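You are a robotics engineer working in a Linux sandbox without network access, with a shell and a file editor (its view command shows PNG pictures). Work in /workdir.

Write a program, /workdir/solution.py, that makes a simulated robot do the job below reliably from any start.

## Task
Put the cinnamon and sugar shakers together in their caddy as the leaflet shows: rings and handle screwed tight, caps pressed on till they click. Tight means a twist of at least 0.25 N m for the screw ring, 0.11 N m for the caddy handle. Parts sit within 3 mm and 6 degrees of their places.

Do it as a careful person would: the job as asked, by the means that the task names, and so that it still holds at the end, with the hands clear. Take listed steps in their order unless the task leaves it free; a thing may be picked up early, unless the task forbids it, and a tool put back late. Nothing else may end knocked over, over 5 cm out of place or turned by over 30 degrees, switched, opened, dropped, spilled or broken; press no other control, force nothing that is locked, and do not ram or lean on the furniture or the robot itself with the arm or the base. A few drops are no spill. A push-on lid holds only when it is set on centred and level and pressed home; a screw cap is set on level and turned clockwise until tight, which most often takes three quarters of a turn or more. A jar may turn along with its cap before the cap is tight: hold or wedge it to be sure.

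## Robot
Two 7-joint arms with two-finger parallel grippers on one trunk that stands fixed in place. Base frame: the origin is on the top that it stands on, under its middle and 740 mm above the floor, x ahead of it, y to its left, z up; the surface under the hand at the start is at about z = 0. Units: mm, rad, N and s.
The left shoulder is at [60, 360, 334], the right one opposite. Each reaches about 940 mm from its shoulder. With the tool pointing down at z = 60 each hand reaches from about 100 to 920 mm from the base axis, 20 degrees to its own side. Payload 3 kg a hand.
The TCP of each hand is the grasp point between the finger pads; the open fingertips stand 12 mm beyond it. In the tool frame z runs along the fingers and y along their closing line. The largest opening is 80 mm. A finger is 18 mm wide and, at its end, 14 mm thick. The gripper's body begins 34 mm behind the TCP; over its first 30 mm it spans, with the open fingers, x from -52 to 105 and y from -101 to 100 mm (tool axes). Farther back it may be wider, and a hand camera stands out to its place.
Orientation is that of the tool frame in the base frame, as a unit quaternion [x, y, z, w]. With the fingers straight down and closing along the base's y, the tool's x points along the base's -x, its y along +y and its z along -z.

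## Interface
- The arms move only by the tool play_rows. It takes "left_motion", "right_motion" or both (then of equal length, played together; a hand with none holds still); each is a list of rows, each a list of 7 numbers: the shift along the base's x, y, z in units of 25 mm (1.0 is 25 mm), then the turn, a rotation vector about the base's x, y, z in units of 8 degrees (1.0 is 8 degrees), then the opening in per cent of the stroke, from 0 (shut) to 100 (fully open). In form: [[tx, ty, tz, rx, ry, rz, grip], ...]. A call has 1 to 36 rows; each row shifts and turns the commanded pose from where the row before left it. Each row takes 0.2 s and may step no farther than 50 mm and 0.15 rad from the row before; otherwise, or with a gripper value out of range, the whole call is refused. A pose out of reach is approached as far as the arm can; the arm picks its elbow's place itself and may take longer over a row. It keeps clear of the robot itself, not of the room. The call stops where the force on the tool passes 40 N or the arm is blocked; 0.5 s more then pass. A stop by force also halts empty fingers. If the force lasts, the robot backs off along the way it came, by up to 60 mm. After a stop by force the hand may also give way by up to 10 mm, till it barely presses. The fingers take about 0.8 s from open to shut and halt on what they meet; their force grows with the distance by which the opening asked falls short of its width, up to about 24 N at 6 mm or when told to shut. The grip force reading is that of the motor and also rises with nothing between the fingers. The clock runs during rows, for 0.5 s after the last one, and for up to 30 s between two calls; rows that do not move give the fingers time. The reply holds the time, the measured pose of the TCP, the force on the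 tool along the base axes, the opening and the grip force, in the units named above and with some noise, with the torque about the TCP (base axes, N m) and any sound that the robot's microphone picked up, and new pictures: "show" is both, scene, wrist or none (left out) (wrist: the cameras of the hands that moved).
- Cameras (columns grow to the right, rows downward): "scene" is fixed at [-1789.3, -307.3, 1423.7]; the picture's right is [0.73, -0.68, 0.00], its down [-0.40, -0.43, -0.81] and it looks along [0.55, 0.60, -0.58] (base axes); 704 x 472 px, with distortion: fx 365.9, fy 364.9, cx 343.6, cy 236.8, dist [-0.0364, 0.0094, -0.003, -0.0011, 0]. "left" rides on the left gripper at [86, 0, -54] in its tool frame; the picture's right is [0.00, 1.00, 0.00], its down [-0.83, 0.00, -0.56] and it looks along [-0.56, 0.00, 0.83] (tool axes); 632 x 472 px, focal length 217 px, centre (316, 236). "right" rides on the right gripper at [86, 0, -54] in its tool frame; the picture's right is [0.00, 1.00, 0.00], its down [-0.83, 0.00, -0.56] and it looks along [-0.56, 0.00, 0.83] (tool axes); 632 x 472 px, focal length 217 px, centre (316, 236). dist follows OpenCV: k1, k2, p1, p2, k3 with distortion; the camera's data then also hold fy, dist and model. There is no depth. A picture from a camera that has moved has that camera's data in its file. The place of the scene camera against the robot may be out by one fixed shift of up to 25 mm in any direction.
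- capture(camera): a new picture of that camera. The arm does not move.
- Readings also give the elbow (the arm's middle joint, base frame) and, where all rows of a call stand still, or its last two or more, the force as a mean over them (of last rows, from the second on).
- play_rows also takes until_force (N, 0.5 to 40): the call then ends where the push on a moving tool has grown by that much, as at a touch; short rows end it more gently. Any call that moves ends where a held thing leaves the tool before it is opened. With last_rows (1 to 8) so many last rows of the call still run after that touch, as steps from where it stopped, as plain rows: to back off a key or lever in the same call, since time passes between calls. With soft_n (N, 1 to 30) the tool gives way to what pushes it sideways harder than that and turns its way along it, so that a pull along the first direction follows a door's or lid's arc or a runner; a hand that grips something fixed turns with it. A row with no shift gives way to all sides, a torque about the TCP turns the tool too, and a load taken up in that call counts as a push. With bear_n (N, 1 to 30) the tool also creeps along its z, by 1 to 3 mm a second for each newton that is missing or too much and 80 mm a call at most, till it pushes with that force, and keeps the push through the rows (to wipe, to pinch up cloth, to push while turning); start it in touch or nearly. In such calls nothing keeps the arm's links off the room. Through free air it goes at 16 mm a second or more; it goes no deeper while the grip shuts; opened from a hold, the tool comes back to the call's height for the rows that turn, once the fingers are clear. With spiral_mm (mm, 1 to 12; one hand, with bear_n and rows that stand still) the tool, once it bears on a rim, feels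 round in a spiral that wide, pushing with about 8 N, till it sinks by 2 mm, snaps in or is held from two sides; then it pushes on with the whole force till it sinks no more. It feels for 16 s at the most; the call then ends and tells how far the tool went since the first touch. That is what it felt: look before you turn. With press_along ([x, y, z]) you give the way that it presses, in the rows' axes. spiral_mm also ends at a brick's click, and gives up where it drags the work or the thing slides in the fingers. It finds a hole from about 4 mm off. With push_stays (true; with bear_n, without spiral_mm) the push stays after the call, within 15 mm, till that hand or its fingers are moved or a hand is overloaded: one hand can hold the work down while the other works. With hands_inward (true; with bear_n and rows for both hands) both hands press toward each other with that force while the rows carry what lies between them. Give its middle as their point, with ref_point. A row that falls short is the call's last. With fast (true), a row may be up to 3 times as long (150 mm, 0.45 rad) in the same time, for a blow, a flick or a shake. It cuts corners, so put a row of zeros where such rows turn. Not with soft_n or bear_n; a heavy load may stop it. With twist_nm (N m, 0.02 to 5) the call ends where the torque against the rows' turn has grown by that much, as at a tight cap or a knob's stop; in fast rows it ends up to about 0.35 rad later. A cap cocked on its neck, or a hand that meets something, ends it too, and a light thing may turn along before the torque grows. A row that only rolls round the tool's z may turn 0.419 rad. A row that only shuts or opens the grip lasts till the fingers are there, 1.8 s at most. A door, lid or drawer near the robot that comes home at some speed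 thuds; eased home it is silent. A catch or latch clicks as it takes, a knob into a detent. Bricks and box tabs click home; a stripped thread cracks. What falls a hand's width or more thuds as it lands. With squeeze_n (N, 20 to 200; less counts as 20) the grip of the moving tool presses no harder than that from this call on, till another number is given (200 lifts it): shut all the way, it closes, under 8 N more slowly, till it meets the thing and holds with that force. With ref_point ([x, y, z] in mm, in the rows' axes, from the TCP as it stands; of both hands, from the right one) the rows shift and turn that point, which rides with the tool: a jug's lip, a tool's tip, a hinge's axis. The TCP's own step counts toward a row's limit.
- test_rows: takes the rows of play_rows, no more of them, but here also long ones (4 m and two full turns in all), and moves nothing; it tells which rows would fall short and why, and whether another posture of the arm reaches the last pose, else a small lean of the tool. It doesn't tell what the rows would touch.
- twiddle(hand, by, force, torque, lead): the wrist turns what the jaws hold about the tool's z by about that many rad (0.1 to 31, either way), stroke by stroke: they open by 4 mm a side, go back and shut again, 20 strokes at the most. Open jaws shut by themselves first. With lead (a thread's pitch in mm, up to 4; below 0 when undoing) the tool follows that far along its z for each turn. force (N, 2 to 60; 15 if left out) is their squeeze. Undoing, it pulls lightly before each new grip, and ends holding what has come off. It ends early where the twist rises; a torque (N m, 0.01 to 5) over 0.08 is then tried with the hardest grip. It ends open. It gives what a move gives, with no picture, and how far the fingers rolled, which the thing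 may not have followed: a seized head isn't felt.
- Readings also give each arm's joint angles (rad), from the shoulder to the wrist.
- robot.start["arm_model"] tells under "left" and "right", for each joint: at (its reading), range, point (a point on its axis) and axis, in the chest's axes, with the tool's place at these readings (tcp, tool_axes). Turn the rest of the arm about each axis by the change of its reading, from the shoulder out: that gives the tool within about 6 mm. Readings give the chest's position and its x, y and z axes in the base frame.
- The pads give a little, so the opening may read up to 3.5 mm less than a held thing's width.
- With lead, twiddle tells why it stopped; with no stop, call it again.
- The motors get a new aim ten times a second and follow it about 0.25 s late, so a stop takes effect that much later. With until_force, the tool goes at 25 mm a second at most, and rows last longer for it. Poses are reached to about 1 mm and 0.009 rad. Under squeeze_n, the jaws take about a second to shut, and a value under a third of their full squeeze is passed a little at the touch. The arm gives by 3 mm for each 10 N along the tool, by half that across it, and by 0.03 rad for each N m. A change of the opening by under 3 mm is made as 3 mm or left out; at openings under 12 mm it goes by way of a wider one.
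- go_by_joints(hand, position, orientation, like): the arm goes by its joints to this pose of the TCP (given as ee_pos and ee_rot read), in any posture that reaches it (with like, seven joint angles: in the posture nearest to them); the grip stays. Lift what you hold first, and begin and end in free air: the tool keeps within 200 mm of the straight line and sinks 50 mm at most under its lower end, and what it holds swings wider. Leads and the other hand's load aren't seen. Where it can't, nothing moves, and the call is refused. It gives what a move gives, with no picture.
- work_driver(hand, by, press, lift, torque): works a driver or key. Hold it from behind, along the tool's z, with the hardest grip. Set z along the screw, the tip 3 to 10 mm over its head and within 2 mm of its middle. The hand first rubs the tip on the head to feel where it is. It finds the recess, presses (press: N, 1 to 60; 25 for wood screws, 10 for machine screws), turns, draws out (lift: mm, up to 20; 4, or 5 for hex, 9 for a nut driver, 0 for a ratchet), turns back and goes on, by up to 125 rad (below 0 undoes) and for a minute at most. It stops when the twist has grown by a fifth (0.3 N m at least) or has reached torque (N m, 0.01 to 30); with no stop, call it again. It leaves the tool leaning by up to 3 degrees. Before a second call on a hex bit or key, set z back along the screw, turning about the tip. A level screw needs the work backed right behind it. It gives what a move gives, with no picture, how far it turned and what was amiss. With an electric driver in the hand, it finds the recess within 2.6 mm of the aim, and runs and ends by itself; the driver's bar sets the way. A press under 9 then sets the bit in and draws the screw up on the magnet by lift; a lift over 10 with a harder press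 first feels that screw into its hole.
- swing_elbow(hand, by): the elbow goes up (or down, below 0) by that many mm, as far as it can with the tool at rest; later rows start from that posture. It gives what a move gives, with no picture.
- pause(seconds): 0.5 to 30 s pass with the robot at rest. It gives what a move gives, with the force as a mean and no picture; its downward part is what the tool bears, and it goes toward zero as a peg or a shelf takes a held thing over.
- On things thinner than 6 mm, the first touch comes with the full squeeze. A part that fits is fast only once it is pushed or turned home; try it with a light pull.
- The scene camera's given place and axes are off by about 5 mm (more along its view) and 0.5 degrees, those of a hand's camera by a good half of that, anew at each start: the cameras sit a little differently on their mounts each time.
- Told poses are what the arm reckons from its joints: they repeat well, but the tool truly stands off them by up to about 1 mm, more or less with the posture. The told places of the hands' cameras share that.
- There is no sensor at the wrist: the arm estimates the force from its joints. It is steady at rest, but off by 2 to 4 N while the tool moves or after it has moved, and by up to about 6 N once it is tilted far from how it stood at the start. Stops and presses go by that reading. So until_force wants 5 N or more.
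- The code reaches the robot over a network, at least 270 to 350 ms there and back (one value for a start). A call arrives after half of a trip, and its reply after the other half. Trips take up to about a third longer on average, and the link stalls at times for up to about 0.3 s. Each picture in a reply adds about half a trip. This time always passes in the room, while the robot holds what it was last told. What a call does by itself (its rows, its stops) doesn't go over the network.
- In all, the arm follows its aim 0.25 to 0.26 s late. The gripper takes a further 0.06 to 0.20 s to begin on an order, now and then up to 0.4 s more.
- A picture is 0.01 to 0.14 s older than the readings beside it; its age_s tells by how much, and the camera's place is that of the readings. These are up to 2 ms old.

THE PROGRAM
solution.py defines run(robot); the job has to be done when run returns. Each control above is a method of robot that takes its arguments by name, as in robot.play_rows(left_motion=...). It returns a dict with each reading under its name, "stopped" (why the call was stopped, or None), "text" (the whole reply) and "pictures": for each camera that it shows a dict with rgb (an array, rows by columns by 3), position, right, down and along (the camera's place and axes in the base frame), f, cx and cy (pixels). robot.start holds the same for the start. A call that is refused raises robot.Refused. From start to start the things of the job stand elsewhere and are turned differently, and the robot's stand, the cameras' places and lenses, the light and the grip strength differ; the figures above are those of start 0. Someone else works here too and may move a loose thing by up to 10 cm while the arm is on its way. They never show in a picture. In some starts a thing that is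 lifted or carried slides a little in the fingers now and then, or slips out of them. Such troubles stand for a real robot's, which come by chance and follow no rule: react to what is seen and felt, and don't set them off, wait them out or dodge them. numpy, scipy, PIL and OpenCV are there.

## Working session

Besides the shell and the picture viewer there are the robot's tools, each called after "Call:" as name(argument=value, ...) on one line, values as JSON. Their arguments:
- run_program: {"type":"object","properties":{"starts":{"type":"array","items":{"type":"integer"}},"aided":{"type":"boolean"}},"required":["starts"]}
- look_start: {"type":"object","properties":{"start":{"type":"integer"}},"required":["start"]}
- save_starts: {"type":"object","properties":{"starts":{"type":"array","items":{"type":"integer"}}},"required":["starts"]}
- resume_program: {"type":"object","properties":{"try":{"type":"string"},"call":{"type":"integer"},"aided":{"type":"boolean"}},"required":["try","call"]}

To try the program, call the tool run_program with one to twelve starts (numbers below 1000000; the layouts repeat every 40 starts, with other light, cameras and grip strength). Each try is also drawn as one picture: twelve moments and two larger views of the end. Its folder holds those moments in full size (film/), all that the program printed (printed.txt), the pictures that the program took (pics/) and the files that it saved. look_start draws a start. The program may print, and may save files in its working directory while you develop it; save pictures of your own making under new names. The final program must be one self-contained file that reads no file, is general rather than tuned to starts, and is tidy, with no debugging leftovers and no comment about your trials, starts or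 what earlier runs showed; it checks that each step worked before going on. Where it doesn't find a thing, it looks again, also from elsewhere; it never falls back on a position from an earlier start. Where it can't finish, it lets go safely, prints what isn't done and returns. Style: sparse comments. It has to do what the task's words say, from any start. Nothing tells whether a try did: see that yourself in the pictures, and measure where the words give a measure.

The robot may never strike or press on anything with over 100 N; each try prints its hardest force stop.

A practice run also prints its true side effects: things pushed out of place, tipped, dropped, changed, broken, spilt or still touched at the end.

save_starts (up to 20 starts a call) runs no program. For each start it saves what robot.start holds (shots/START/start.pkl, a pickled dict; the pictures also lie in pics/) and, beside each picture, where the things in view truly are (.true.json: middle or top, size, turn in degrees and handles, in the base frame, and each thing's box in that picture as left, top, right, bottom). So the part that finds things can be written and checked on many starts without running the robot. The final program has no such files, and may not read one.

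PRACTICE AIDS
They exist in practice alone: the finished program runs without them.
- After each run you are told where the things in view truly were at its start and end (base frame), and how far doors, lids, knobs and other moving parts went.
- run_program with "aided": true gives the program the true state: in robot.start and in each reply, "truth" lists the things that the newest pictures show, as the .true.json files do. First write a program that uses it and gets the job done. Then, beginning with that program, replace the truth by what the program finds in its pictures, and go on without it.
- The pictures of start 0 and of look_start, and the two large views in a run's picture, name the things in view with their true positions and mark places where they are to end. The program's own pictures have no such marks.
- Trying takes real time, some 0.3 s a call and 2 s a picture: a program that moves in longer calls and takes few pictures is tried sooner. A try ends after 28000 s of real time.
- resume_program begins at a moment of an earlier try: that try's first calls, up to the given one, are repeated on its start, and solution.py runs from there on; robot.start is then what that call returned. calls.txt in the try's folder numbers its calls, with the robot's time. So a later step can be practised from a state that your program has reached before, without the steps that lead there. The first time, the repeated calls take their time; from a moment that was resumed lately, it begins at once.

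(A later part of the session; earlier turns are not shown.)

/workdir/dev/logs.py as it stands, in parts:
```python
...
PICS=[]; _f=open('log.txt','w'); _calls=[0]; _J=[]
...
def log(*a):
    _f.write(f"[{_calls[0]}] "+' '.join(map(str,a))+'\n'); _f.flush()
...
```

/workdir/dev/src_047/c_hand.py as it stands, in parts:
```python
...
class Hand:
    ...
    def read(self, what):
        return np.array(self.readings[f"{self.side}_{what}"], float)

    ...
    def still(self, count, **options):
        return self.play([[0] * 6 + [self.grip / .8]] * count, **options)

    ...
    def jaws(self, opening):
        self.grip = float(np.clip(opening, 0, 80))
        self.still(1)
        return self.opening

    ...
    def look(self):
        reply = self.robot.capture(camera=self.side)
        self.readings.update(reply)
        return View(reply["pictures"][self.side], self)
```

View /workdir/runs/059_start220/film.png

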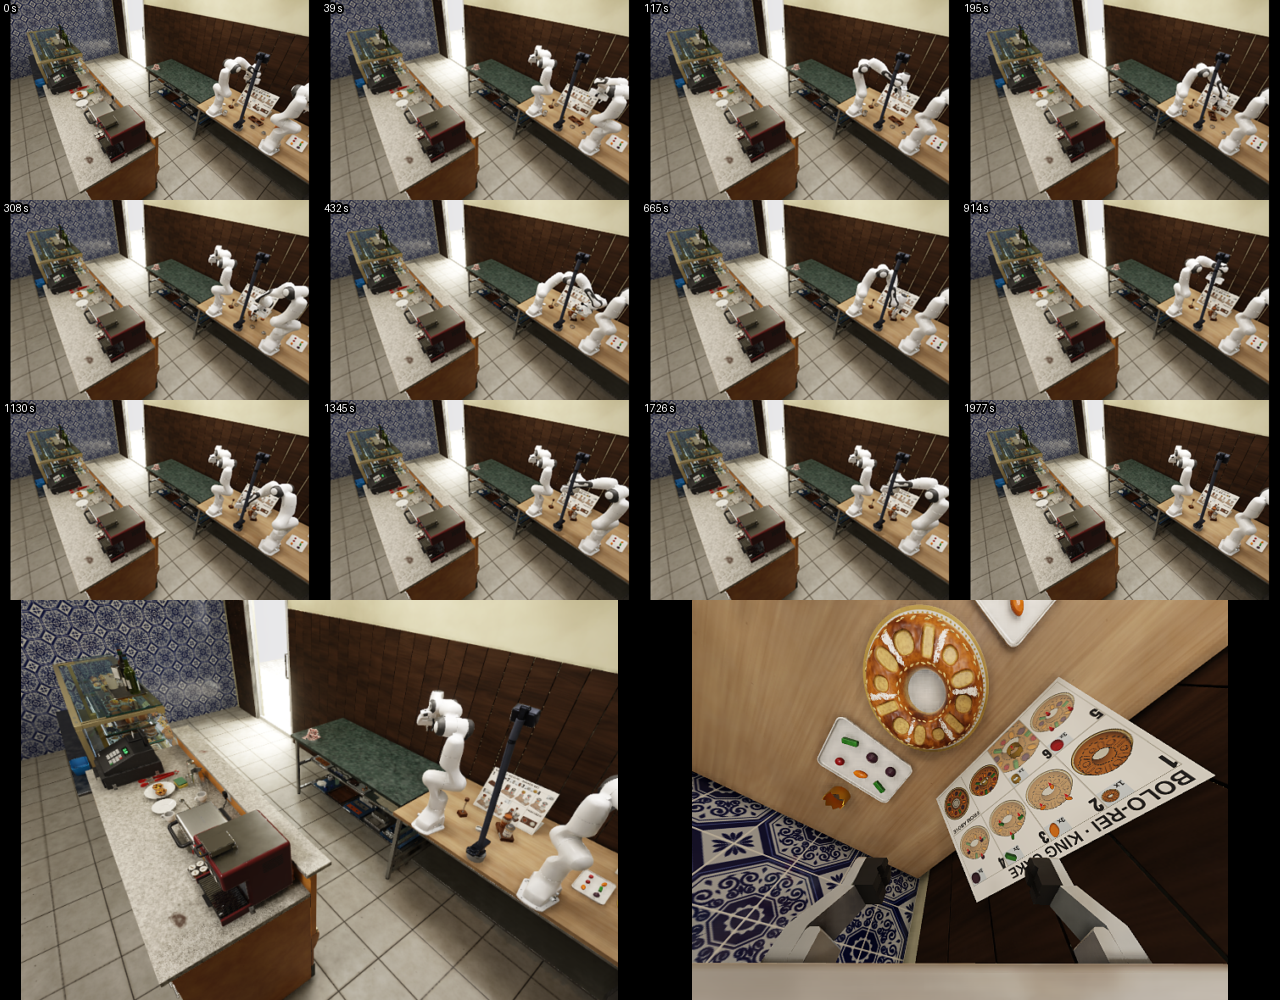

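View /workdir/runs/059_start254/film.png

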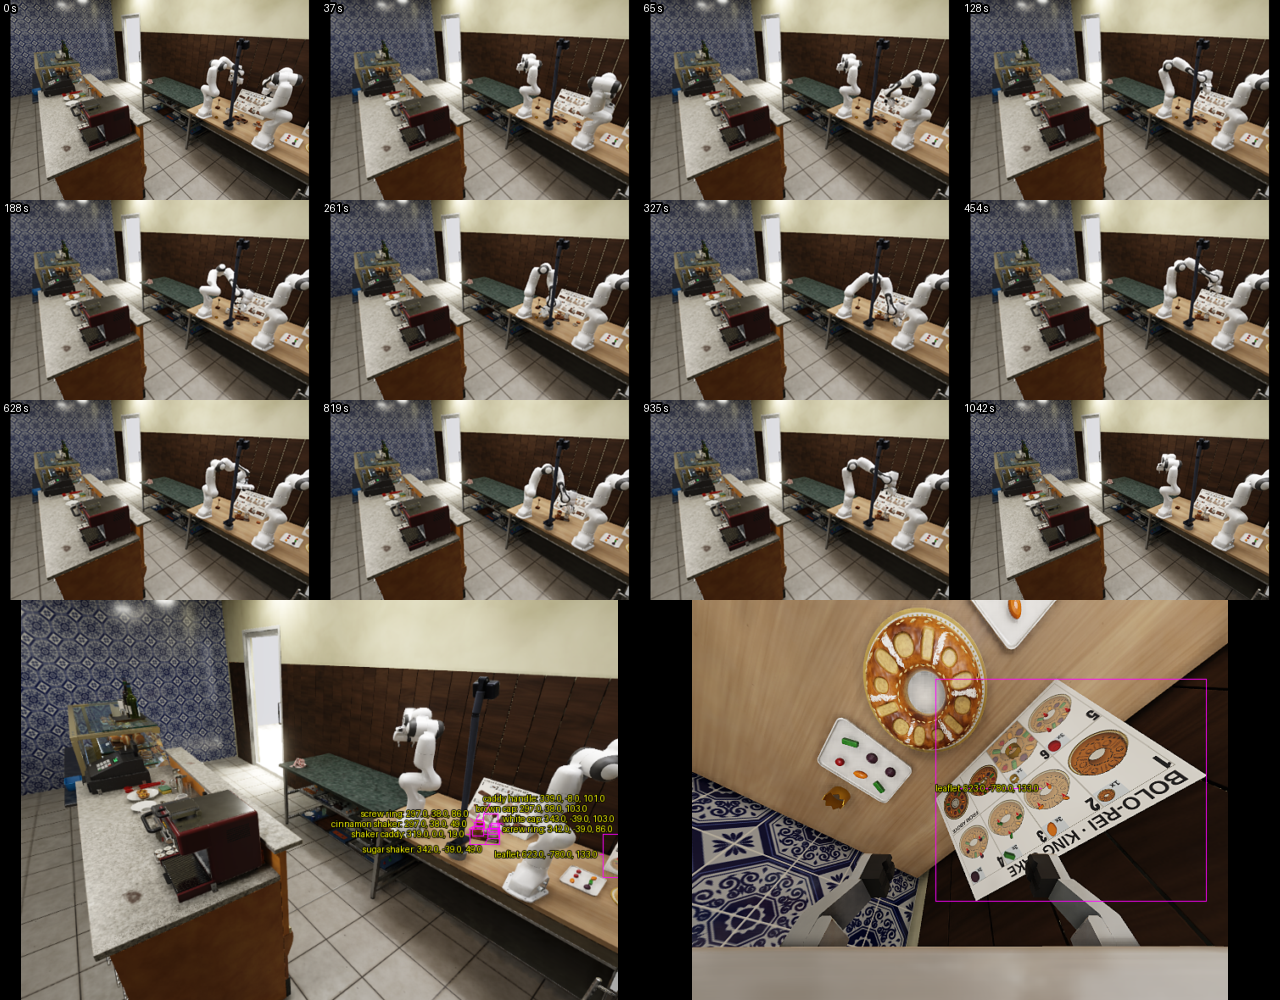

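```bash
cd /workdir && cat dev/lg.sh dev/taps.sh && wc -l runs/059_start254/log.txt runs/059_start220/log.txt; ls runs/059_start254; tail -n 90 runs/059_start254/log.txt | cut -c1-220
```

```text
#!/bin/bash
# lg.sh RUN from to : compact log
awk -v a=${2:-0} -v b=${3:-9999} '{n=substr($1,2)+0} n>=a && n<=b' /workdir/runs/$1/log.txt | sed -e 's/stopped in row \([0-9]*\) ([a-z]* hand): the /r\1 /' -e 's/; the commanded.*\[/ [/' -e 's/force on the tool changed by as much as was asked/touch/' -e 's/  */ /g' | cut -c1-${4:-170}
#!/bin/bash
grep " tap \|seen\|SLIP_OVER" /workdir/runs/$1/log.txt | sed 's/  */ /g; s/\[ /[/g; s/ \]/]/g' | awk '/ tap /{gsub(/True/,"X");gsub(/False/,"o"); printf "%s,%s%s ", $3,$4,$5; next} /seen/{print "\n" $0; next} {printf "> "} END{print ""}' | tr -d '[]' | cut -c1-${2:-330}
  467 runs/059_start254/log.txt
  562 runs/059_start220/log.txt
 1029 total
calls.txt
film
film.png
log.pkl
log.txt
pics
printed.txt
room.pkl
solution.py
[452] seek [330.    45.78  23.12] [429.  76.] 0.21 93
[452] seek [322.54  36.89  23.12] [254.  76.] 0.54 16
[452] seek [312.89  42.74  23.12] [440.  76.] 0.28 54
[452] seek [312.83  42.47  23.12] [80. 76.] 0.28 54
[452] seek [309.84  42.58  23.12] [258.  76.] 0.34 17
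[452] seek [322.15  44.7   10.63] [252.  86.] 0.48 19
[452] seek [324.68  48.8   10.63] [432.  86.] 0.28 88
[452] seek [329.88 -21.98  10.63] [315.  86.] 0.38 49
[452] seek [322.81 -26.85  10.63] [507.  86.] 0.09 27
[452] seek [329.63 -22.29  10.63] [315.  86.] 0.35 47
[452] seek [322.81 -18.46  10.63] [484.  86.] 0.0 0
[452] seek [279.48  93.87  25.54] [350. 100.] 0.48 73
[452] seek [281.09  99.86  25.54] [526. 100.] 0.05 16
[452] seek [281.12 100.22  25.54] [-10. 100.] 0.41 82
[452] seek [282.75 109.24  25.54] [180. 100.] 0.02 21
[452] seek [323.82  26.65  25.54] [254. 100.] 0.37 18
[452] seek [331.3   14.41  25.54] [428. 100.] 0.15 72
[452] pinpoint? handle [210.24 106.66  37.95]
[452] pinpoint handle 0.31 [207.3  101.    37.95]
[452] FOLLOW  handle 
[452] seek [427.93 184.62  23.12] [57. 76.] 0.48 48
[452] seek [423.75 185.8   23.12] [241.  76.] 0.19 122
[452] seek [336.52  53.7   23.12] [255.  76.] 0.51 33
[452] seek [330.05  45.81  23.12] [429.  76.] 0.21 93
[452] seek [383.86  84.96  23.12] [171.  76.] 0.28 126
[452] seek [373.2   68.44  23.12] [360.  76.] 0.03 122
[452] seek [324.2   47.79  10.63] [252.  86.] 0.44 21
[452] seek [325.07  48.91  10.63] [432.  86.] 0.27 88
[452] seek [433.71 203.4   10.63] [60. 86.] 0.36 65
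[452] seek [428.05 198.94  10.63] [236.  86.] 0.23 127
[452] seek [331.94  99.77  10.63] [259.  86.] 0.36 45
[452] seek [334.55 101.25  10.63] [442.  86.] 0.22 100
[452] seek [280.12  96.58  25.54] [-11. 100.] 0.47 76
[452] seek [271.01 105.62  25.54] [162. 100.] 0.09 10
[452] seek [336.86  52.6   25.54] [247. 100.] 0.48 33
[452] seek [328.22  47.14  25.54] [436. 100.] 0.28 92
[452] seek [281.86 114.06  25.54] [349. 100.] 0.4 82
[452] seek [287.38 117.1   25.54] [523. 100.] 0.05 20
[452] OFF handle [339.  -8.  28.] err [-128.  118.   10.] tilt 18 dyaw 0
[452] CLEAR_FOR handle handle 
[452] DRAG_OUT handle
[452] TAKE_STANCE right:[188. 114.  32.] y180 t0  
[457] pinpoint? handle [211.   110.02  37.95]
[457] pinpoint handle 0.07 [218.31  75.22  37.95]
[457] FOLLOW  handle 
[457] seek [148.7  164.64  23.12] [77. 76.] 0.17 134
[457] seek [150.26 160.48  23.12] [259.  76.] 0.06 91
[457] seek [134.92 209.49  23.12] [132.  76.] 0.18 134
[457] seek [145.2  209.83  23.12] [309.  76.] 0.06 130
[457] seek [119.7   37.01  23.12] [248.  76.] 0.21 135
[457] seek [122.29  26.25  23.12] [433.  76.] 0.13 111
[457] seek [129.27 -38.04  10.63] [172.  86.] 0.17 135
[457] seek [127.95 -34.56  10.63] [340.  86.] 0.07 128
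[457] seek [151.2  152.98  10.63] [85. 86.] 0.13 134
[457] seek [149.78 148.57  10.63] [274.  86.] 0.12 140
[457] seek [129.25 -41.8   10.63] [169.  86.] 0.17 134
[457] seek [123.1  -37.09  10.63] [335.  86.] 0.08 128
[457] seek [163.31 115.84  25.54] [261. 100.] 0.18 134
[457] seek [165.32 128.34  25.54] [450. 100.] 0.13 134
[457] seek [142.14  28.08  25.54] [247. 100.] 0.12 133
[457] seek [139.17  25.15  25.54] [427. 100.] 0.09 128
[457] seek [149.6  200.04  25.54] [102. 100.] 0.12 134
[457] seek [154.4  193.94  25.54] [290. 100.] 0.07 128
[457] OFF handle [339.  -8.  28.] err [-128.  118.   10.] tilt 18 dyaw 0
[457] OVERLOOK [280.12  96.58  25.54]
[457] TAKE_STANCE right:[280.  97. 205.] y79 t0  
[462] FOLLOW  handle [280.12  96.58  25.54] 
[462] seek [378.72 -11.94  23.12] [167.  76.] 0.53 32
[462] seek [382.83 -13.55  23.12] [342.  76.] 0.26 99
[462] seek [378.39 -11.64  23.12] [167.  76.] 0.5 32
[462] seek [382.87 -13.28  23.12] [342.  76.] 0.26 99
[462] seek [311.19  26.96  23.12] [132.  76.] 0.18 40
[462] seek [320.03  25.68  23.12] [312.  76.] 0.0 0
[462] seek [375.71 -10.45  10.63] [166.  86.] 0.54 28
[462] seek [385.22 -14.02  10.63] [349.  86.] 0.21 97
[462] seek [378.49 -11.27  10.63] [166.  86.] 0.53 29
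[462] seek [385.63 -13.87  10.63] [349.  86.] 0.21 99
[462] seek [367.84 -57.01  10.63] [75. 86.] 0.42 61
[462] seek [355.86 -50.88  10.63] [254.  86.] 0.0 0
[462] seek [354.6   -6.46  25.54] [165. 100.] 0.67 21
[462] seek [364.71 -16.1   25.54] [346. 100.] 0.3 64
[462] seek [377.   -11.36  25.54] [166. 100.] 0.4 33
[462] seek [381.16 -12.76  25.54] [347. 100.] 0.23 101
[462] seek [407.99 -27.61  25.54] [333. 100.] 0.26 113
[462] seek [412.07 -34.94  25.54] [511. 100.] 0.25 49
[462] CLEAR_FOR handle handle 
[462] DRAG_OUT handle
[462] PRINT Not finished: the handle could not be brought to its place
[462] RECOVER
[465] cpu 160.349070949 MB 269
```

```bash
cd /workdir && grep -v " seek " runs/059_start254/log.txt | awk '{n=substr($1,2)+0} n>=385' | sed -e 's/stopped in row \([0-9]*\) ([a-z]* hand): the /r\1 /' -e 's/; the commanded.*\[/ [/' -e 's/force on the tool changed by as much as was asked/touch/' -e 's/  */ /g' | cut -c1-170 | head -n 120
```

```text
[385] pinpoint? white cap [423.9 139.23 0. ]
[385] pinpoint white cap 0.81 [423.62 139.66 0. ]
[385] true white cap [424. 139. 0.] err [-0.4 0.7 0. ] tilt 0 dyaw 0
[388] DELIVER white cap left:[342. -38. 110.] y-55 t0 white cap 
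[391] load white cap 0.48 [ 0.54 -0.01]
[391] pinpoint? second ring [342.16 -38.47 78.5 ]
[391] pinpoint second ring 0.73 [341.92 -38.25 78.5 ]
[391] true white cap [366. -71. 137.] err [ 0. -0.1 0.4] tilt 0 dyaw 0
[394] play_rows left [342.8, -38.9, 110.4] [-0.2, -0.2, -0.8] r15 touch []
[394] touch [ 1.05 -0.89 6.1 ]
[397] pinpoint? white cap [341.92 -38.25 96. ]
[397] pinpoint white cap 0.76 [342.16 -38.23 96. ]
[397] true white cap [342. -39. 96.] err [0.2 0.8 0. ] tilt 0 dyaw 0
[397] PRESS white cap
[397] TAKE_STANCE left:[342. -38. 124.] y-100 t0 
[402] pinpoint? white cap [342.16 -38.23 96. ]
[402] pinpoint white cap 0.73 [342.29 -38.23 96. ]
[402] true white cap [342. -39. 96.] err [0.3 0.8 0. ] tilt 0 dyaw 0
[405] play_rows left [342.8, -39.1, 124.2] [-1.2, 0.0, 0.2] r9 touch []
[406] press [343. -39.8 123.8] [-2. 1.4 12.6] [False, False]
[407] play_rows left [343.3, -40.0, 122.7] [-2.9, 2.5, 16.4] ['heard: snap']
[407] press [343.3 -40. 122.7] [-2.9 2.5 16.4] [True, False]
[410] pinpoint? white cap [342.29 -38.23 96. ]
[410] pinpoint white cap 0.71 [342.87 -37.92 96. ]
[410] true white cap [343. -39. 95.] err [-0.1 1.1 1. ] tilt 0 dyaw 0
[410] BRING handle handle
[410] TAKE_STANCE left:[322. 355. 116.] y-1 t15 
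[415] GRASP handle left:[322. 355. 116.] y-1 t15
[416] pinpoint? handle [321.63 355.39 5. ]
[416] pinpoint handle 0.7 [321.55 355.34 5. ]
[416] true handle [322. 355. 5.] err [-0.5 0.3 0. ] tilt 0 dyaw 0
[419] DELIVER handle left:[319. 0. 141.] y-54 t15 handle 
[422] load handle 0.53 [-0.02 -1.03]
[422] pinpoint? caddy [318.73 0.49 0. ]
[422] pinpoint caddy 0.76 [319.95 -0.7 0. ]
[422] true handle [342. -32. 142.] err [ 1. -0.7 -0.1] tilt 0 dyaw 0
[424] SLIP_OVER_STUD handle 
[426] touch [ 0.02 -0.38 0.9 ]
[426] tap [11. 0.] False
[428] play_rows left [319.7, -0.8, 149.5] [-1.0, 0.3, -1.5] r6 touch []
[428] touch [ 0.02 -0.48 7.1 ]
[428] tap [9. 0.] True
[430] play_rows left [320.1, -0.1, 149.6] [-0.3, 0.6, -0.4] r5 touch []
[430] touch [0.42 0.22 6.4 ]
[430] tap [-10. 0.] True
[432] touch [-0.38 0.02 0.2 ]
[432] tap [-12. 0.] False
[434] play_rows left [319.4, -0.3, 149.7] [-0.3, 1.6, -0.2] r5 touch []
[434] touch [-0.28 0.02 6.4 ]
[434] tap [-10. 0.] True
[434] chord 19
[436] touch [-0.58 -0.08 -0.2 ]
[436] tap [-0.5 0. ] False
[439] pinpoint? handle [319.95 -0.7 30. ]
[439] pinpoint handle 0.27 [321.07 -10.28 30. ]
[439] FOLLOW caddy 
[439] pinpoint? caddy [319.95 -0.7 0. ]
[439] pinpoint caddy 0.65 [319.62 -0.71 0. ]
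[439] pinpoint? handle [319.62 -0.71 30. ]
[439] pinpoint handle 0.27 [321.01 -10.33 30. ]
[439] OFF handle [339. -8. 28.] err [-19.4 7.3 2. ] tilt 18 dyaw 0
[439] OVERLOOK [319.62 -0.71 101.5 ]
[439] TAKE_STANCE left:[320. -1. 205.] y-39 t0 
[444] pinpoint? handle [319.62 -0.71 30. ]
[444] pinpoint handle 0.21 [328.82 -0.48 30. ]
[444] FOLLOW caddy [319.62 -0.71 101.5 ]
[444] pinpoint? caddy [319.62 -0.71 0. ]
[444] pinpoint caddy 0.6 [318.9 -0.22 0. ]
[444] pinpoint? handle [318.9 -0.22 30. ]
[444] pinpoint handle 0.24 [313.04 -0.65 30. ]
[444] FOLLOW handle [319.62 -0.71 101.5 ] 
[444] CLEAR_FOR handle handle 
[444] DRAG_OUT handle
[444] TAKE_STANCE right:[392. -80. 49.] y5 t20 
[452] FOLLOW handle 
[452] pinpoint? handle [210.24 106.66 37.95]
[452] pinpoint handle 0.31 [207.3 101. 37.95]
[452] FOLLOW handle 
[452] OFF handle [339. -8. 28.] err [-128. 118. 10.] tilt 18 dyaw 0
[452] CLEAR_FOR handle handle 
[452] DRAG_OUT handle
[452] TAKE_STANCE right:[188. 114. 32.] y180 t0 
[457] pinpoint? handle [211. 110.02 37.95]
[457] pinpoint handle 0.07 [218.31 75.22 37.95]
[457] FOLLOW handle 
[457] OFF handle [339. -8. 28.] err [-128. 118. 10.] tilt 18 dyaw 0
[457] OVERLOOK [280.12 96.58 25.54]
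[457] TAKE_STANCE right:[280. 97. 205.] y79 t0 
[462] FOLLOW handle [280.12 96.58 25.54] 
[462] CLEAR_FOR handle handle 
[462] DRAG_OUT handle
[462] PRINT Not finished: the handle could not be brought to its place
[462] RECOVER
[465] cpu 160.349070949 MB 269
```

```bash
cd /workdir && cat dev/logs.py
```

```text
import pickle, time, traceback
PICS=[]; _f=open('log.txt','w'); _calls=[0]; _J=[]
np.set_printoptions(precision=2,suppress=True,linewidth=200)
def log(*a):
    _f.write(f"[{_calls[0]}] "+' '.join(map(str,a))+'\n'); _f.flush()
_print=print
def print(*a): log('PRINT',*a); _print(*a)
class _Spy:
    def __init__(s,r): s.r=r; s.start=r.start; s.Refused=r.Refused
    def __getattr__(s,n):
        def f(**k):
            _calls[0]+=1
            try: r=getattr(s.r,n)(**k)
            except s.r.Refused as e: _calls[0]-=1; log('REFUSED',n,e); raise
            ex=[l for l in r['text'].splitlines() if l.startswith('heard')]
            if n=='go_by_joints' and 0: log('JOINTS',k['hand'],np.round(k['position']))
            if n=='test_rows' and 'fall short' in r['text']: log('TEST',r['text'][:300])
            if n!='test_rows' and (r.get('stopped') or ex):
                h='left' if 'left_motion' in k or k.get('hand')=='left' else 'right'
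                log('  ',n,h,r.get(h+'_ee_pos'),r.get(h+'_wrist_force'),(r.get('stopped') or '')[:110],ex)
            if k.get('spiral_mm'): log('SPIRAL',[l for l in r['text'].splitlines() if not l.startswith(("left_","right_","chest","head","time"))])
            if n=='capture':
                h=k['camera']; hd=next(x for x in _J[0].hands if x.side==h)
                fr=[f.name for f in traceback.extract_stack()]; nm=next(('survey' if n in('scan','pirouette') and 'survey' in fr else n for n in fr[::-1] if n in('scan','pirouette','overlook','spot','inspect')),'')
                pc=r['pictures'][h]
                PICS.append(dict(name=nm,call=_calls[0],hand=h,pic=dict(pc,rgb=None,jpg=cv2.imencode('.jpg',pc['rgb'],[1,97,cv2.IMWRITE_JPEG_SAMPLING_FACTOR,cv2.IMWRITE_JPEG_SAMPLING_FACTOR_444])[1]),pose=(hd.tcp,hd.tool),opening=hd.opening,q=hd.q,truth=r.get('truth'),
                    load=hd.load and (hd.load.part.name,hd.load.foot.copy(),hd.load.axis.copy()),things={t.name:(t.pos.copy(),t.yaw,t.on and t.on.name,t.pitch) for t in _J[0].things.values()}))
            return r
        return f
def _trace(cls,name):
    g=getattr(cls,name)
    def f(self,*a,**k):
        d=lambda x: x.name if isinstance(x,Thing) else f'{x.hand.side}:{x.pose[:3].round()} y{np.degrees(x.pose[3]):.0f} t{np.degrees(x.pose[4]):.0f}' if isinstance(x,Stance) else str(x) if isinstance(x,np.ndarray) and x.size==3 else ''
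        log(name.upper(),*[d(x) for x in a],*[d(x) for x in k.values()]); return g(self,*a,**k)
    setattr(cls,name,f)
for _n in('drag_out','put_back','overlook','follow','bring','clear_for','slip_over_stud','grasp','deliver','run_down','tighten','press','screw_handle','take_stance','recover'): _trace(Job,_n)
_K={'shaker caddy':CADDY,'handle holder':HOLDER,'caddy handle':HANDLE}
_seen=set()
def _compare(job,truth,force=None):
    for t in truth or []:
        k=_K.get(t['name']) or {'shaker':JAR,'sieve':SIEVE,'ring':RING,'cap':CAP}.get(t['name'].split()[-1])
        if not k: continue
        f=np.array([*t['centre'][:2],t['foot_top_z'][0]],float)
        c=[x for x in job.things.values() if x.kind is k and (k in(RING,CADDY,HOLDER,HANDLE) or x.name==t['name'])]
        if not c: continue
        x=min(c,key=lambda x:norm(x.pos-f)); e=x.pos-f; dy=np.degrees(wrap(x.yaw-rad(t['yaw']))) if k is CADDY else 0
        bad=norm(e[:2])>3.5 or abs(e[2])>2.5 or t['tilt']>3 or abs(dy)>3
        key=(x.name,tuple(f),tuple(x.pos.round()))
        if x is force or (bad and key not in _seen): _seen.add(key); log('OFF' if bad else 'true',x.name,f,'err',e.round(1),'tilt',t['tilt'],'dyaw',round(dy))
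def _after(name):
    g=getattr(Looker,name)
    def f(self,*a):
        r=g(self,*a)
        if name=='survey':
            for p in PICS: _compare(self,p['truth'])
            log('mounts',[h.mount*[1,1,1,57,57,57] for h in self.hands],'leaflets',np.array(self.room.leaflets)[:,:3].round(2).tolist())
        else:
            PICS[-1]['name']+=' '+(a[0].load.part.name if name=='inspect' else a[1].name); _compare(self,PICS[-1]['truth'],a[0].load.part if name=='inspect' else a[1])
        return r
    setattr(Looker,name,f)
for _n in('survey','spot','inspect'): _after(_n)
_init=Job.__init__
def _i(self,r): _J.append(self); _init(self,r)
Job.__init__=_i
_run=run
def run(robot):
    t=time.process_time()
    try: _run(_Spy(robot))
    except Exception: log(traceback.format_exc()); _print(traceback.format_exc()[-700:])
    finally:
        J=_J[0]; pickle.dump(dict(wall=J.room.wall,leaflets=J.room.leaflets,sheets=J.room.sheets,clutter=np.float32(J.room.clutter),mounts=[h.mount for h in J.hands]),open('room.pkl','wb'))
        pickle.dump(PICS,open('log.pkl','wb')); log('cpu',time.process_time()-t,'MB',__import__('resource').getrusage(0).ru_maxrss//1024)
```

```bash
cd /workdir && cat res.sh dev/b11.py dev/b7.py; cat dev/t52.py; sed -n 420,442p runs/059_start254/calls.txt | cut -c1-200; cat src/c_hand.py
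```

```text
#!/bin/bash
# res.sh RUN CALL body.py
cd /workdir; (cat src/*.py dev/logs.py; echo "RUN,CALL='$1',$2"; cat $3 dev/resume.py) > solution.py; python3 -m py_compile solution.py
_slip0=Job.slip_over_stud
def _slip(self,hand,goal,pose):
    rng=np.random.default_rng(1)
    for k in range(10):
        p=pose+np.r_[rng.normal(0,1,2),0,0,rad(rng.uniform(-5,5))*(k%2)]*(k>0)
        n=_calls[0]; ok=_slip0(self,hand,goal,p)
        hand.look(); log('seen',ok,'calls',_calls[0]-n,hand.tcp,np.degrees(hand.pose[4]).round(1),[(t['centre'],t['foot_top_z'][0],t['tilt']) for t in PICS[-1]['truth'] if t['name'] in('caddy handle','shaker caddy')])
        pose=np.r_[pose[:4],hand.pose[4]]
        if k<9: hand.move(moved(hand.pose,14*UP),step=4,free=False)
    return ok
Job.slip_over_stud=_slip
def _body(self):
    things=self.things; caddy=things['caddy']
    self.bring(things["handle"], self.seat(things["handle"], caddy))
def _body(self):
    things=self.things; caddy=things['caddy']
    self.bring(things["handle"], self.seat(things["handle"], caddy))
    self.persist(self.screw_handle, things["handle"])
from vis import *
import sys
n=sys.argv[1]; R=Run(n); rm=pickle.load(open(f'/workdir/runs/{n}/room.pkl','rb'))
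R.hands['left'].mount,R.hands['right'].mount=rm['mounts']
ims=[]
for c in map(int,sys.argv[2:]):
    i=next(i for i,p in enumerate(R.P) if p['call']==c); v=R.view(i)
    ims.append(np.ascontiguousarray(v.rgb[:,:,::-1]))
show(ims,2)
420 858.1 s play_rows
421 864.9 s play_rows
422 865.3 s capture
423 867.3 s play_rows
424 873.3 s play_rows
425 874.9 s play_rows
426 877.2 s play_rows
427 878.8 s play_rows
428 880.7 s play_rows
429 882.8 s play_rows
430 884.7 s play_rows
431 886.0 s play_rows
432 888.2 s play_rows
433 889.8 s play_rows
434 891.6 s play_rows
435 893.2 s play_rows
436 895.6 s play_rows
437 897.0 s play_rows
438 898.7 s play_rows
439 899.0 s capture
440 904.4 s play_rows
441 906.1 s go_by_joints
442 906.5 s test_rows


# ---------------------------------------------------------------- moving a hand

class Hand:
    """One arm and its gripper. Rows are relative, so the commanded pose is kept track of here."""

    def __init__(self, robot, side, readings):
        self.robot, self.side, self.readings = robot, side, readings
        self.arm = Arm(readings, side)
        self.mount = np.zeros(6)
        self.grip = 80.
        self.load = None
        self.heard_click = False
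        self.barred = []
        self.take_bearings()

    def read(self, what):
        return np.array(self.readings[f"{self.side}_{what}"], float)

    @property
    def q(self):
        return self.read("joint angles")

    @property
    def tcp(self):
        return self.read("ee_pos")

    @property
    def opening(self):
        return float(self.read("opening"))

    @property
    def tool(self):
        return Rotation.from_quat(self.read("ee_rot")).as_matrix()

    def take_bearings(self):
        """Take the pose from the readings; the wrist's joint tells how far round the yaw has gone."""
        self.pose = np.r_[self.tcp, self.arm.bearing(self.tcp) - self.arm.sense * self.q[6], 0]
        self.settle(1)

    def settle(self, share):
        """Draw the commanded pose toward the measured one."""
        if share == 1:
            self.aim = self.tool
        else:
            off = Rotation.from_matrix(self.tool @ self.aim.T).as_rotvec()
            self.aim = Rotation.from_rotvec(share * off).as_matrix() @ self.aim
        across = self.aim[:, 1]
        yaw = self.pose[3] + wrap(np.arctan2(-across[0], across[1]) - self.pose[3])
        tilt = np.arctan2(-self.aim[:, 2] @ heading(yaw), -self.aim[2, 2])
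        self.pose = np.r_[self.pose[:3] + share * (self.tcp - self.pose[:3]), yaw, tilt]

    def rows(self, poses):
        shifts = np.diff(np.vstack([self.pose[:3], poses[:, :3]]), axis=0)
        tools = np.concatenate([self.aim[None], axes(poses)])
        turns = Rotation.from_matrix(tools[1:] @ tools[:-1].swapaxes(1, 2)).as_rotvec()
        return np.c_[shifts / 25, turns / rad(8), np.full(len(poses), self.grip / .8)].tolist()

    def play(self, rows, **options):
        try:
            reply = self.robot.play_rows(**{f"{self.side}_motion": rows}, **options)
        except self.robot.Refused as refusal:
            raise Trouble(refusal) from None
        self.readings.update(reply)
        self.heard_click |= any(line.startswith("heard") and ("snap" in line or "click" in line)
                                for line in reply["text"].splitlines())
        return reply

    def still(self, count, **options):
        return self.play([[0] * 6 + [self.grip / .8]] * count, **options)

    def move(self, *goals, step=40., turn=.12, free=True, **options):
        """Go through the goals; returns why the robot stopped short, or None."""
        poses = spaced([self.pose, *goals], step, turn)
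        for part in np.array_split(poses, -(-len(poses) // 36)):
            stopped = self.play(self.rows(part), **options)["stopped"]
            if stopped:
                self.pose = part[norm((part - np.r_[self.tcp, 0, 0])[:, :3], axis=1).argmin()].copy()
                self.settle(1)
                if "outside" in stopped and not free:
                    raise Trouble(stopped)
                return stopped
            self.pose, self.aim = part[-1].copy(), axes(part[-1])
            if free:
                self.settle(.3 if norm(self.tcp - self.pose[:3]) < 2.5 else 1)
        return None

    def travel(self, *goals, **options):
        """A move through free air, which must arrive."""
        stopped = self.move(*goals, **options)
        if stopped or norm(self.tcp - goals[-1][:3]) > 15:
            raise Trouble(f"the {self.side} hand did not arrive: {stopped or 'out of reach'}")

    def can_follow(self, *goals):
        poses = spaced([self.pose, *goals], 150., .8)
        reply = self.robot.test_rows(**{f"{self.side}_motion": self.rows(poses)})
        return "fall short" not in reply["text"]

    def by_joints(self, pose, q):
        """False if the hand does not get there; a goal short of which it was once stopped is not tried again."""
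        if any(norm(pose[:3] - goal) < 50 for goal in self.barred):
            return False
        try:
            reply = self.robot.go_by_joints(hand=self.side, position=pose[:3].tolist(), like=q.tolist(),
                                            orientation=Rotation.from_matrix(axes(pose)).as_quat().tolist())
        except self.robot.Refused:
            return False
        self.readings.update(reply)
        self.pose = pose.copy()
        self.settle(1)
        if reply["stopped"]:
            self.barred.append(pose[:3])
            self.rise_and_level()
        return not reply["stopped"]

    def rise_and_level(self):
        """Bring the jaws' line back to level after a stop that left it aslant."""
        roll = Rotation.from_matrix(axes(self.pose) @ self.aim.T).as_rotvec()
        self.play([[0, 0, .2, *roll / 16 / rad(8), self.grip / .8]] * 16)
        self.take_bearings()

    def jaws(self, opening):
        self.grip = float(np.clip(opening, 0, 80))
        self.still(1)
        return self.opening

    def twiddle(self, **options):
        reply = self.robot.twiddle(hand=self.side, **options)
        self.readings.update(reply)
        self.take_bearings()
        log("twiddle", self.tcp, self.q, self.opening, [l for l in reply["text"].splitlines() if not l.startswith(("left_", "right_", "chest", "head", "time"))])
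        return reply["stopped"]

    def look(self):
        reply = self.robot.capture(camera=self.side)
        self.readings.update(reply)
        return View(reply["pictures"][self.side], self)
```

```bash
cd /workdir/dev && python3 t52.py 059_start254 422 439 444 452
```

```text
(no output)
```

View /workdir/pics/b.png

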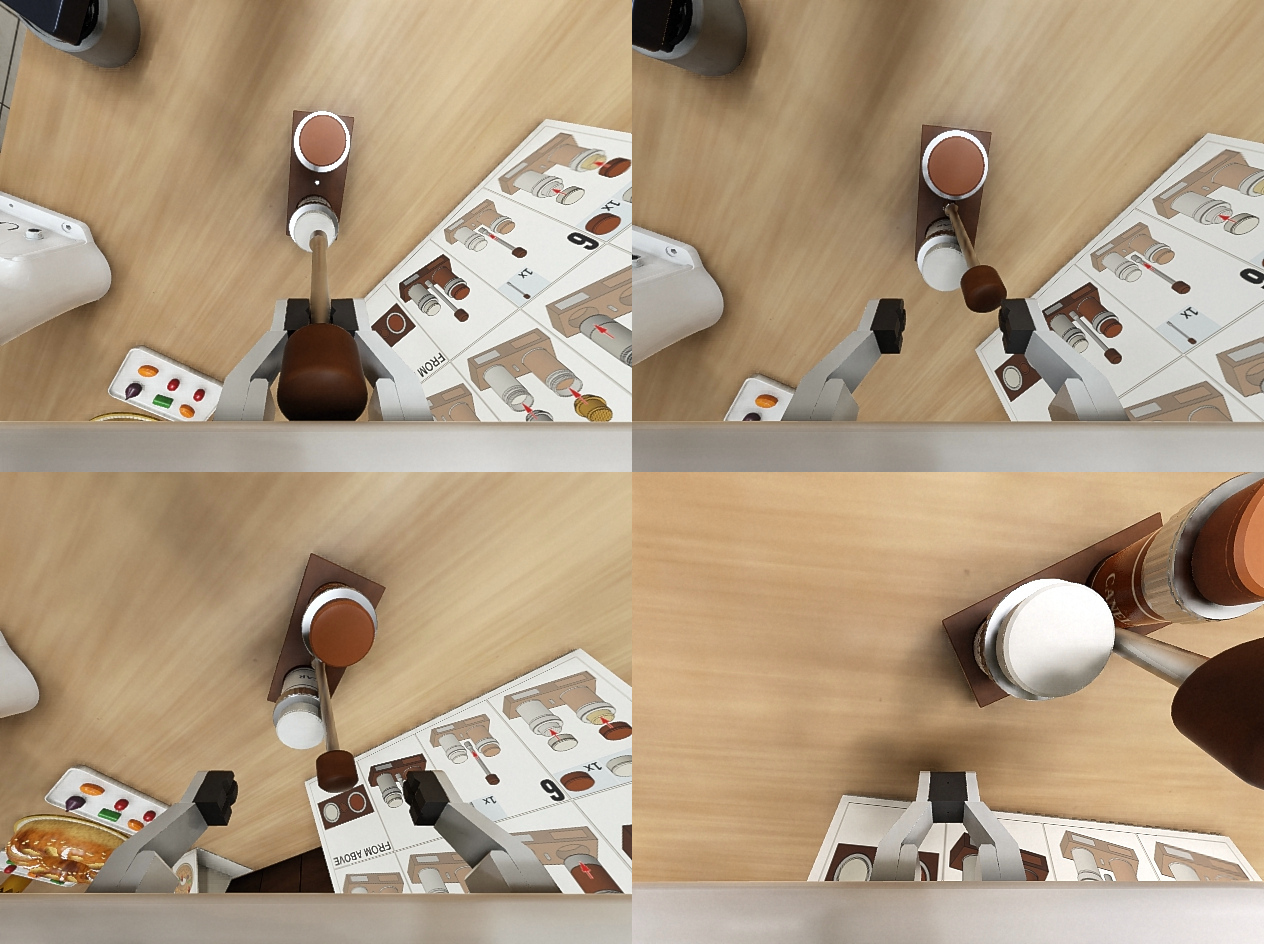

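```bash
cd /workdir && cat dev/resume.py; cat src/e_look.py
```

```text
def _restore(job,run,call):
    import os,re
    P=pickle.load(open(f'/workdir/runs/{run}/log.pkl','rb')); p=[p for p in P if p['call']<=call+1][-1]
    K={n:k for k,ns in NAMES.items() for n in ns}; K['handle']=HANDLE
    for n,v in p['things'].items(): job.things[n]=Thing(n,K[n],v[0].copy(),v[1],v[3] if len(v)>3 else 0.)
    for n,v in p['things'].items(): job.things[n].on=job.things.get(v[2])
    if os.path.exists(f'/workdir/runs/{run}/room.pkl'):
        R=pickle.load(open(f'/workdir/runs/{run}/room.pkl','rb')); job.room.wall=R.get('wall',658.); job.room.leaflets,job.room.sheets,job.room.clutter=R['leaflets'],R['sheets'],R['clutter'] if R['clutter'].min()<0 else R['clutter']-2*cv2.distanceTransform(np.uint8(R['clutter']==0),cv2.DIST_L2,5)
        for h,m in zip(job.hands,R['mounts']): h.mount=m
    else:
        l=next(l for l in open(f'/workdir/runs/{run}/log.txt') if 'mounts' in l); a,b=l.split('mounts')[1].split('leaflets')
        for h,m in zip(job.hands,eval(a,{'array':np.array})): h.mount=m/[1,1,1,57,57,57]
        for x,y,yaw in eval(b): job.room.add_leaflet(np.array([x,y,0])-137*heading(yaw),yaw)
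    for h in job.hands: h.grip=h.opening
_init2=Job.__init__
def _i2(self,r):
    if 'arm_model' not in r.start:
        s=pickle.load(open(f'/workdir/shots/{int(RUN.split("start")[1])%40}/start.pkl','rb')); r.start=dict(s,**r.start)
    _init2(self,r); _restore(self,RUN,CALL)
Job.__init__=_i2
Job.assemble=_body


# ---------------------------------------------------------------- looking about

PARTS = {JAR: ("cinnamon shaker", "sugar shaker"), SIEVE: ("gold sieve", "silver sieve"),
         RING: ("first ring", "second ring"), CAP: ("brown cap", "white cap")}
NAMES = {CADDY: ("caddy",), HOLDER: ("holder",), **PARTS}
SCANS = (((110, 340, 570), (-350, -120)), ((230, 460, 720), (-560, -240, 0)))
CAMERA = np.array([86., 0., -54.])


class Looker:
    """Keeps the picture of the room up to date."""

    def __init__(self, robot):
        self.robot, self.readings = robot, dict(robot.start)
        self.hands = [Hand(robot, side, self.readings) for side in ("left", "right")]
        self.room = Room()
        self.things = self.room.things
        self.planner = Planner(self.room, self.hands)
        self.lost, self.unsure = [], set()

    def withdraw(self, hand, other=None):
        """Raise the empty hand to where it may go by its joints."""
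        if hand.pose[2] < headroom(hand.pose) - 10:
            top = self.planner.ascent(Stance(hand, hand.pose, hand.q), hand.pose, other=other)
            hand.move(raised(hand, hand.pose, 400)[0] if top is None else top)

    def jump(self, hand, pose, q):
        """Go by the joints from one high place to another, if need be from higher still; False if there is no way."""
        for height in (0, 520):
            if hand.pose[2] < height - 10:
                hand.move(raised(hand, hand.pose, height)[0])
            if any(all(hand.by_joints(*leg) for leg in way) for way in self.planner.hops(hand, pose, q)):
                return True
        return False

    def park(self, hand):
        rest = self.planner.parked[hand]
        if norm(hand.pose[:3] - rest.pose[:3]) > 20:
            self.withdraw(hand)
            self.jump(hand, rest.pose, rest.q)

    def take_stance(self, stance, pose, opening, skip=(), other=None):
        """Bring the empty hand to the pose, from which it can go on to the stance."""
        hand = stance.hand
        top = self.planner.ascent(stance, pose, skip, other)
        if top is None:
            top = self.planner.thorough().ascent(stance, pose, skip, other)
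        if top is None:
            return False
        if other is None:
            self.park(self.planner.other(hand))
        self.withdraw(hand)
        q, _ = hand.arm.solve(top[None], stance.guess(top[None]))
        hand.grip = opening
        if not (self.jump(hand, top, q[0]) and hand.can_follow(pose, stance.pose)):
            return False
        hand.travel(pose)
        return True

    def scan(self, lines):
        """Views of the table from high above, along lines at these y for the left and the right hand."""
        views = []
        for hand, ys in zip(self.hands, lines):
            poses = []
            for count, y in enumerate(ys):
                for x, z, tilt in ((390, 380, 24), (230, 350, 34))[::-1 if count % 2 else 1]:
                    pose = np.array([x, y, z, 0, rad(tilt)])
                    poses.append(moved(pose, -axes(pose) @ CAMERA))
            self.park(self.planner.other(hand))
            self.withdraw(hand)
            top = moved(poses[0], 50 * UP)
            if self.jump(hand, top, hand.arm.solve(top[None])[0][0]):
                for pose in poses:
                    hand.move(pose, step=48)
                    views.append(hand.look())
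        return views

    def pirouette(self, hand, middle):
        """Views all round from one place, which show how the camera sits on its mount."""
        side = np.sign(hand.arm.base[1])
        for x, z in ((320, 200), (280, 200), (360, 200), (280, 290)):
            point = np.array([x, side * min(side * middle + 60, 60), z])
            poses = np.array([[*point, hand.arm.bearing(point) + side * turn, 0] for turn in (1.5, 0, -1.5, -3)])
            stance = Stance(hand, poses[0], hand.arm.solve(poses[:1])[0][0])
            if self.planner.is_clear(stance, poses, 80., 10) and self.take_stance(stance, poses[0], 80.):
                return [hand.look() for pose in poses if not hand.move(pose, turn=.145)]
        return []

    def overlook(self, point, yaws=None):
        """A view from above the point, if a hand can get there."""
        for height in (205, 280):
            stances = [stance for hand in self.hands for stance in self.planner.stances(
                hand, np.r_[point[:2], height], [0], 80., step=rad(30), yaws=yaws)]
            for stance in sorted(stances, key=lambda s: s.cost + abs(s.q[6]))[:3]:
                if self.take_stance(stance, stance.pose, 80.):
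                    return [stance.hand.look()]
        return []

    def survey(self):
        """Find and name all the things, and chart what else stands on the table."""
        for hand in self.hands:
            hand.travel(np.r_[hand.pose[:2], max(380, hand.pose[2]), hand.pose[3:]])
        kinds = [kind for kind, names in NAMES.items() for _ in names]
        views = self.scan(SCANS[0])
        found = identify(views, kinds)
        if not found:
            raise Trouble("the parts are not to be seen")
        self.room.wall = find_wall(views) - 15
        log("wall", self.room.wall)
        for foot, yaw in find_leaflets(bare_table(views, with_handle(found))):
            self.room.add_leaflet(foot, yaw)
        for hand in self.hands[::-1]:
            views += self.pirouette(hand, np.mean([thing.pos[1] for thing in found]))
        calibrate(views, self.hands, with_handle(found))
        found = identify(views, kinds)
        calibrate(views, self.hands, with_handle(found))
        tints = {thing: warmth(views, thing, found) for thing in found}
        for lines in SCANS[::-1]:
            missing = list((Counter(kinds) - Counter(thing.kind for thing in tints)).elements())
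            if missing:
                more = self.scan(lines)
                tints.update({thing: warmth(more, thing, tints) for thing in identify(more, missing, tints)})
                views += more
        for kind, names in NAMES.items():
            alike = sorted((thing for thing in tints if thing.kind is kind), key=tints.get, reverse=True)
            if len(alike) < len(names):
                raise Trouble(f"the {' or the '.join(names)} is not to be seen")
            for thing, name in zip(alike, names):
                thing.name = name
        self.things.update({thing.name: thing for thing in with_handle(tints)})
        self.room.mark_clutter(bare_table(views, self.things.values()))
        self.read_labels(views)

    def read_labels(self, views):
        """Turn the caddy's x toward the sugar's well."""
        caddy = self.things["caddy"]
        evidence = label_side(views, caddy, self.things.values())
        for yaw in caddy.yaw + rad([90, -90, 55, -55, 125, -125]):
            if abs(evidence) < .7:
                evidence += label_side(self.overlook(caddy.pos - 120 * heading(yaw), yaw + rad([0, -25, 25])),
                                       caddy, self.things.values())
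        log("labels", evidence)
        if abs(evidence) < .2:
            raise Trouble("the caddy's labels are not to be seen")
        caddy.yaw += np.pi * (evidence < 0)

    def group(self, thing):
        """The thing and all that rests on it."""
        return [thing] + [other for other in self.things.values() if other.rests_on(thing)]

    def pin(self, view, thing):
        """Put the thing's place right by the view; False if it is not there."""
        for part in self.group(thing)[1:] if thing.kind is CADDY else ():
            place = round((part.pos - thing.pos) @ heading(thing.yaw) / WELL_OFFSET)
            part.pos = thing.pos + place * WELL_OFFSET * heading(thing.yaw) + part.pos * UP
        if not pinpoint(view, self.group(thing), self.things.values(), 15. if thing.kind.block else 9.):
            return False
        for part in self.planner.tower(thing):
            part.pos = np.r_[thing.pos[:2], part.pos[2]]
        return True

    def follow(self, view, thing, around=None, fallen=False):
        """Search the view for a thing that has gone elsewhere on the table."""
        group = self.group(thing)
        if thing.kind is CADDY and len(group) > 1:
            return pinpoint(view, group, self.things.values(), 110.)
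        around = thing.middle if around is None else around
        match = seek(view, thing, self.room, around, thing.kind.rests if fallen else ())
        if match and thing.kind.block:
            mover(group)([*(match.pos - thing.pos)[:2], wrap(2 * (match.yaw - thing.yaw)) / 2])
        elif match:
            thing.pos, thing.yaw, thing.pitch = match.pos, match.yaw, match.pitch
        return match is not None

    def regain(self, view, thing, around=None):
        """Search the view for a thing that has gone elsewhere together with what it rests on."""
        return self.follow(view, thing.base, around) and self.pin(view, thing)

    def review(self, view, but):
        """Follow the other things that the view shows to have been moved."""
        for thing in self.things.values():
            if thing.on is None and thing is not but and norm(thing.pos - view.position) < 400:
                score, count = likeness(view, thing, self.things.values())
                if count > 55 and score < .3:
                    log("doubt", thing.name, round(score, 2), count)
                    self.follow(view, thing)

    def spot(self, hand, thing):
        """Look at the thing and put its place right; False if it is not where it was."""
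        view = hand.look()
        if thing in self.unsure:
            self.unsure.remove(thing)
            self.follow(view, thing, fallen=True)
        there = self.pin(view, thing)
        if not (there or (self.regain(view, thing) if thing.on else self.follow(view, thing, fallen=True))):
            self.lost.append(thing)
        self.review(view, thing.base)
        return there

    def inspect(self, hand, under):
        """Look at the part in hand and at its seat; False if the view shows that the seat is not there."""
        view = hand.look()
        measure_load(view, hand)
        hidden = sum(len(view.trace(thing, self.things.values())[0]) for thing in self.group(under)) < 30
        return hidden or self.pin(view, under) or self.regain(view, under)

    def search_views(self, point):
        """Views from above the point, from round about, then of the whole table, each with the point it shows best."""
        for shift in (0, *circle(130, 0, 4)):
            yield from ((view, point + shift) for view in self.overlook(point + shift))
        for lines in SCANS:
            yield from ((view, view.position * [1, 1, 0]) for view in self.scan(lines))

    def find_lost(self):
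        """Look for what has gone missing: in its seat, if it has one, and on the table."""
        while self.lost:
            thing = self.lost.pop()
            under = thing.on
            for view, around in self.search_views(thing.middle):
                if under and (self.pin(view, thing) or self.regain(view, thing, around)):
                    break
                thing.on = None
                if len(self.group(thing)) == 1 or not under:
                    if self.follow(view, thing, around, fallen=True):
                        self.unsure.add(thing)
                        break
                thing.on = under
            else:
                raise Trouble(f"the {thing.name} is not to be found")
```

```bash
cd /workdir && cat > dev/b12.py <<'E'
def _see(hand,tag):
    hand.look(); log('seen',tag,hand.tcp,hand.opening,hand.read('wrist_force'),hand.read('ft_torque'),[{k:v for k,v in t.items() if k not in('box','name')} for t in PICS[-1]['truth'] if t['name'] in('caddy handle',)])
def _body(self):
    hand=self.hands[0]; hand.grip=0
    _see(hand,'held')
    hand.jaws(hand.opening+4); _see(hand,'loose')
    hand.still(3); _see(hand,'later')
    hand.jaws(40); _see(hand,'open')
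    raise SystemError
E
./res.sh 059_start254 436 dev/b12.py
```

```text
(no output)
```

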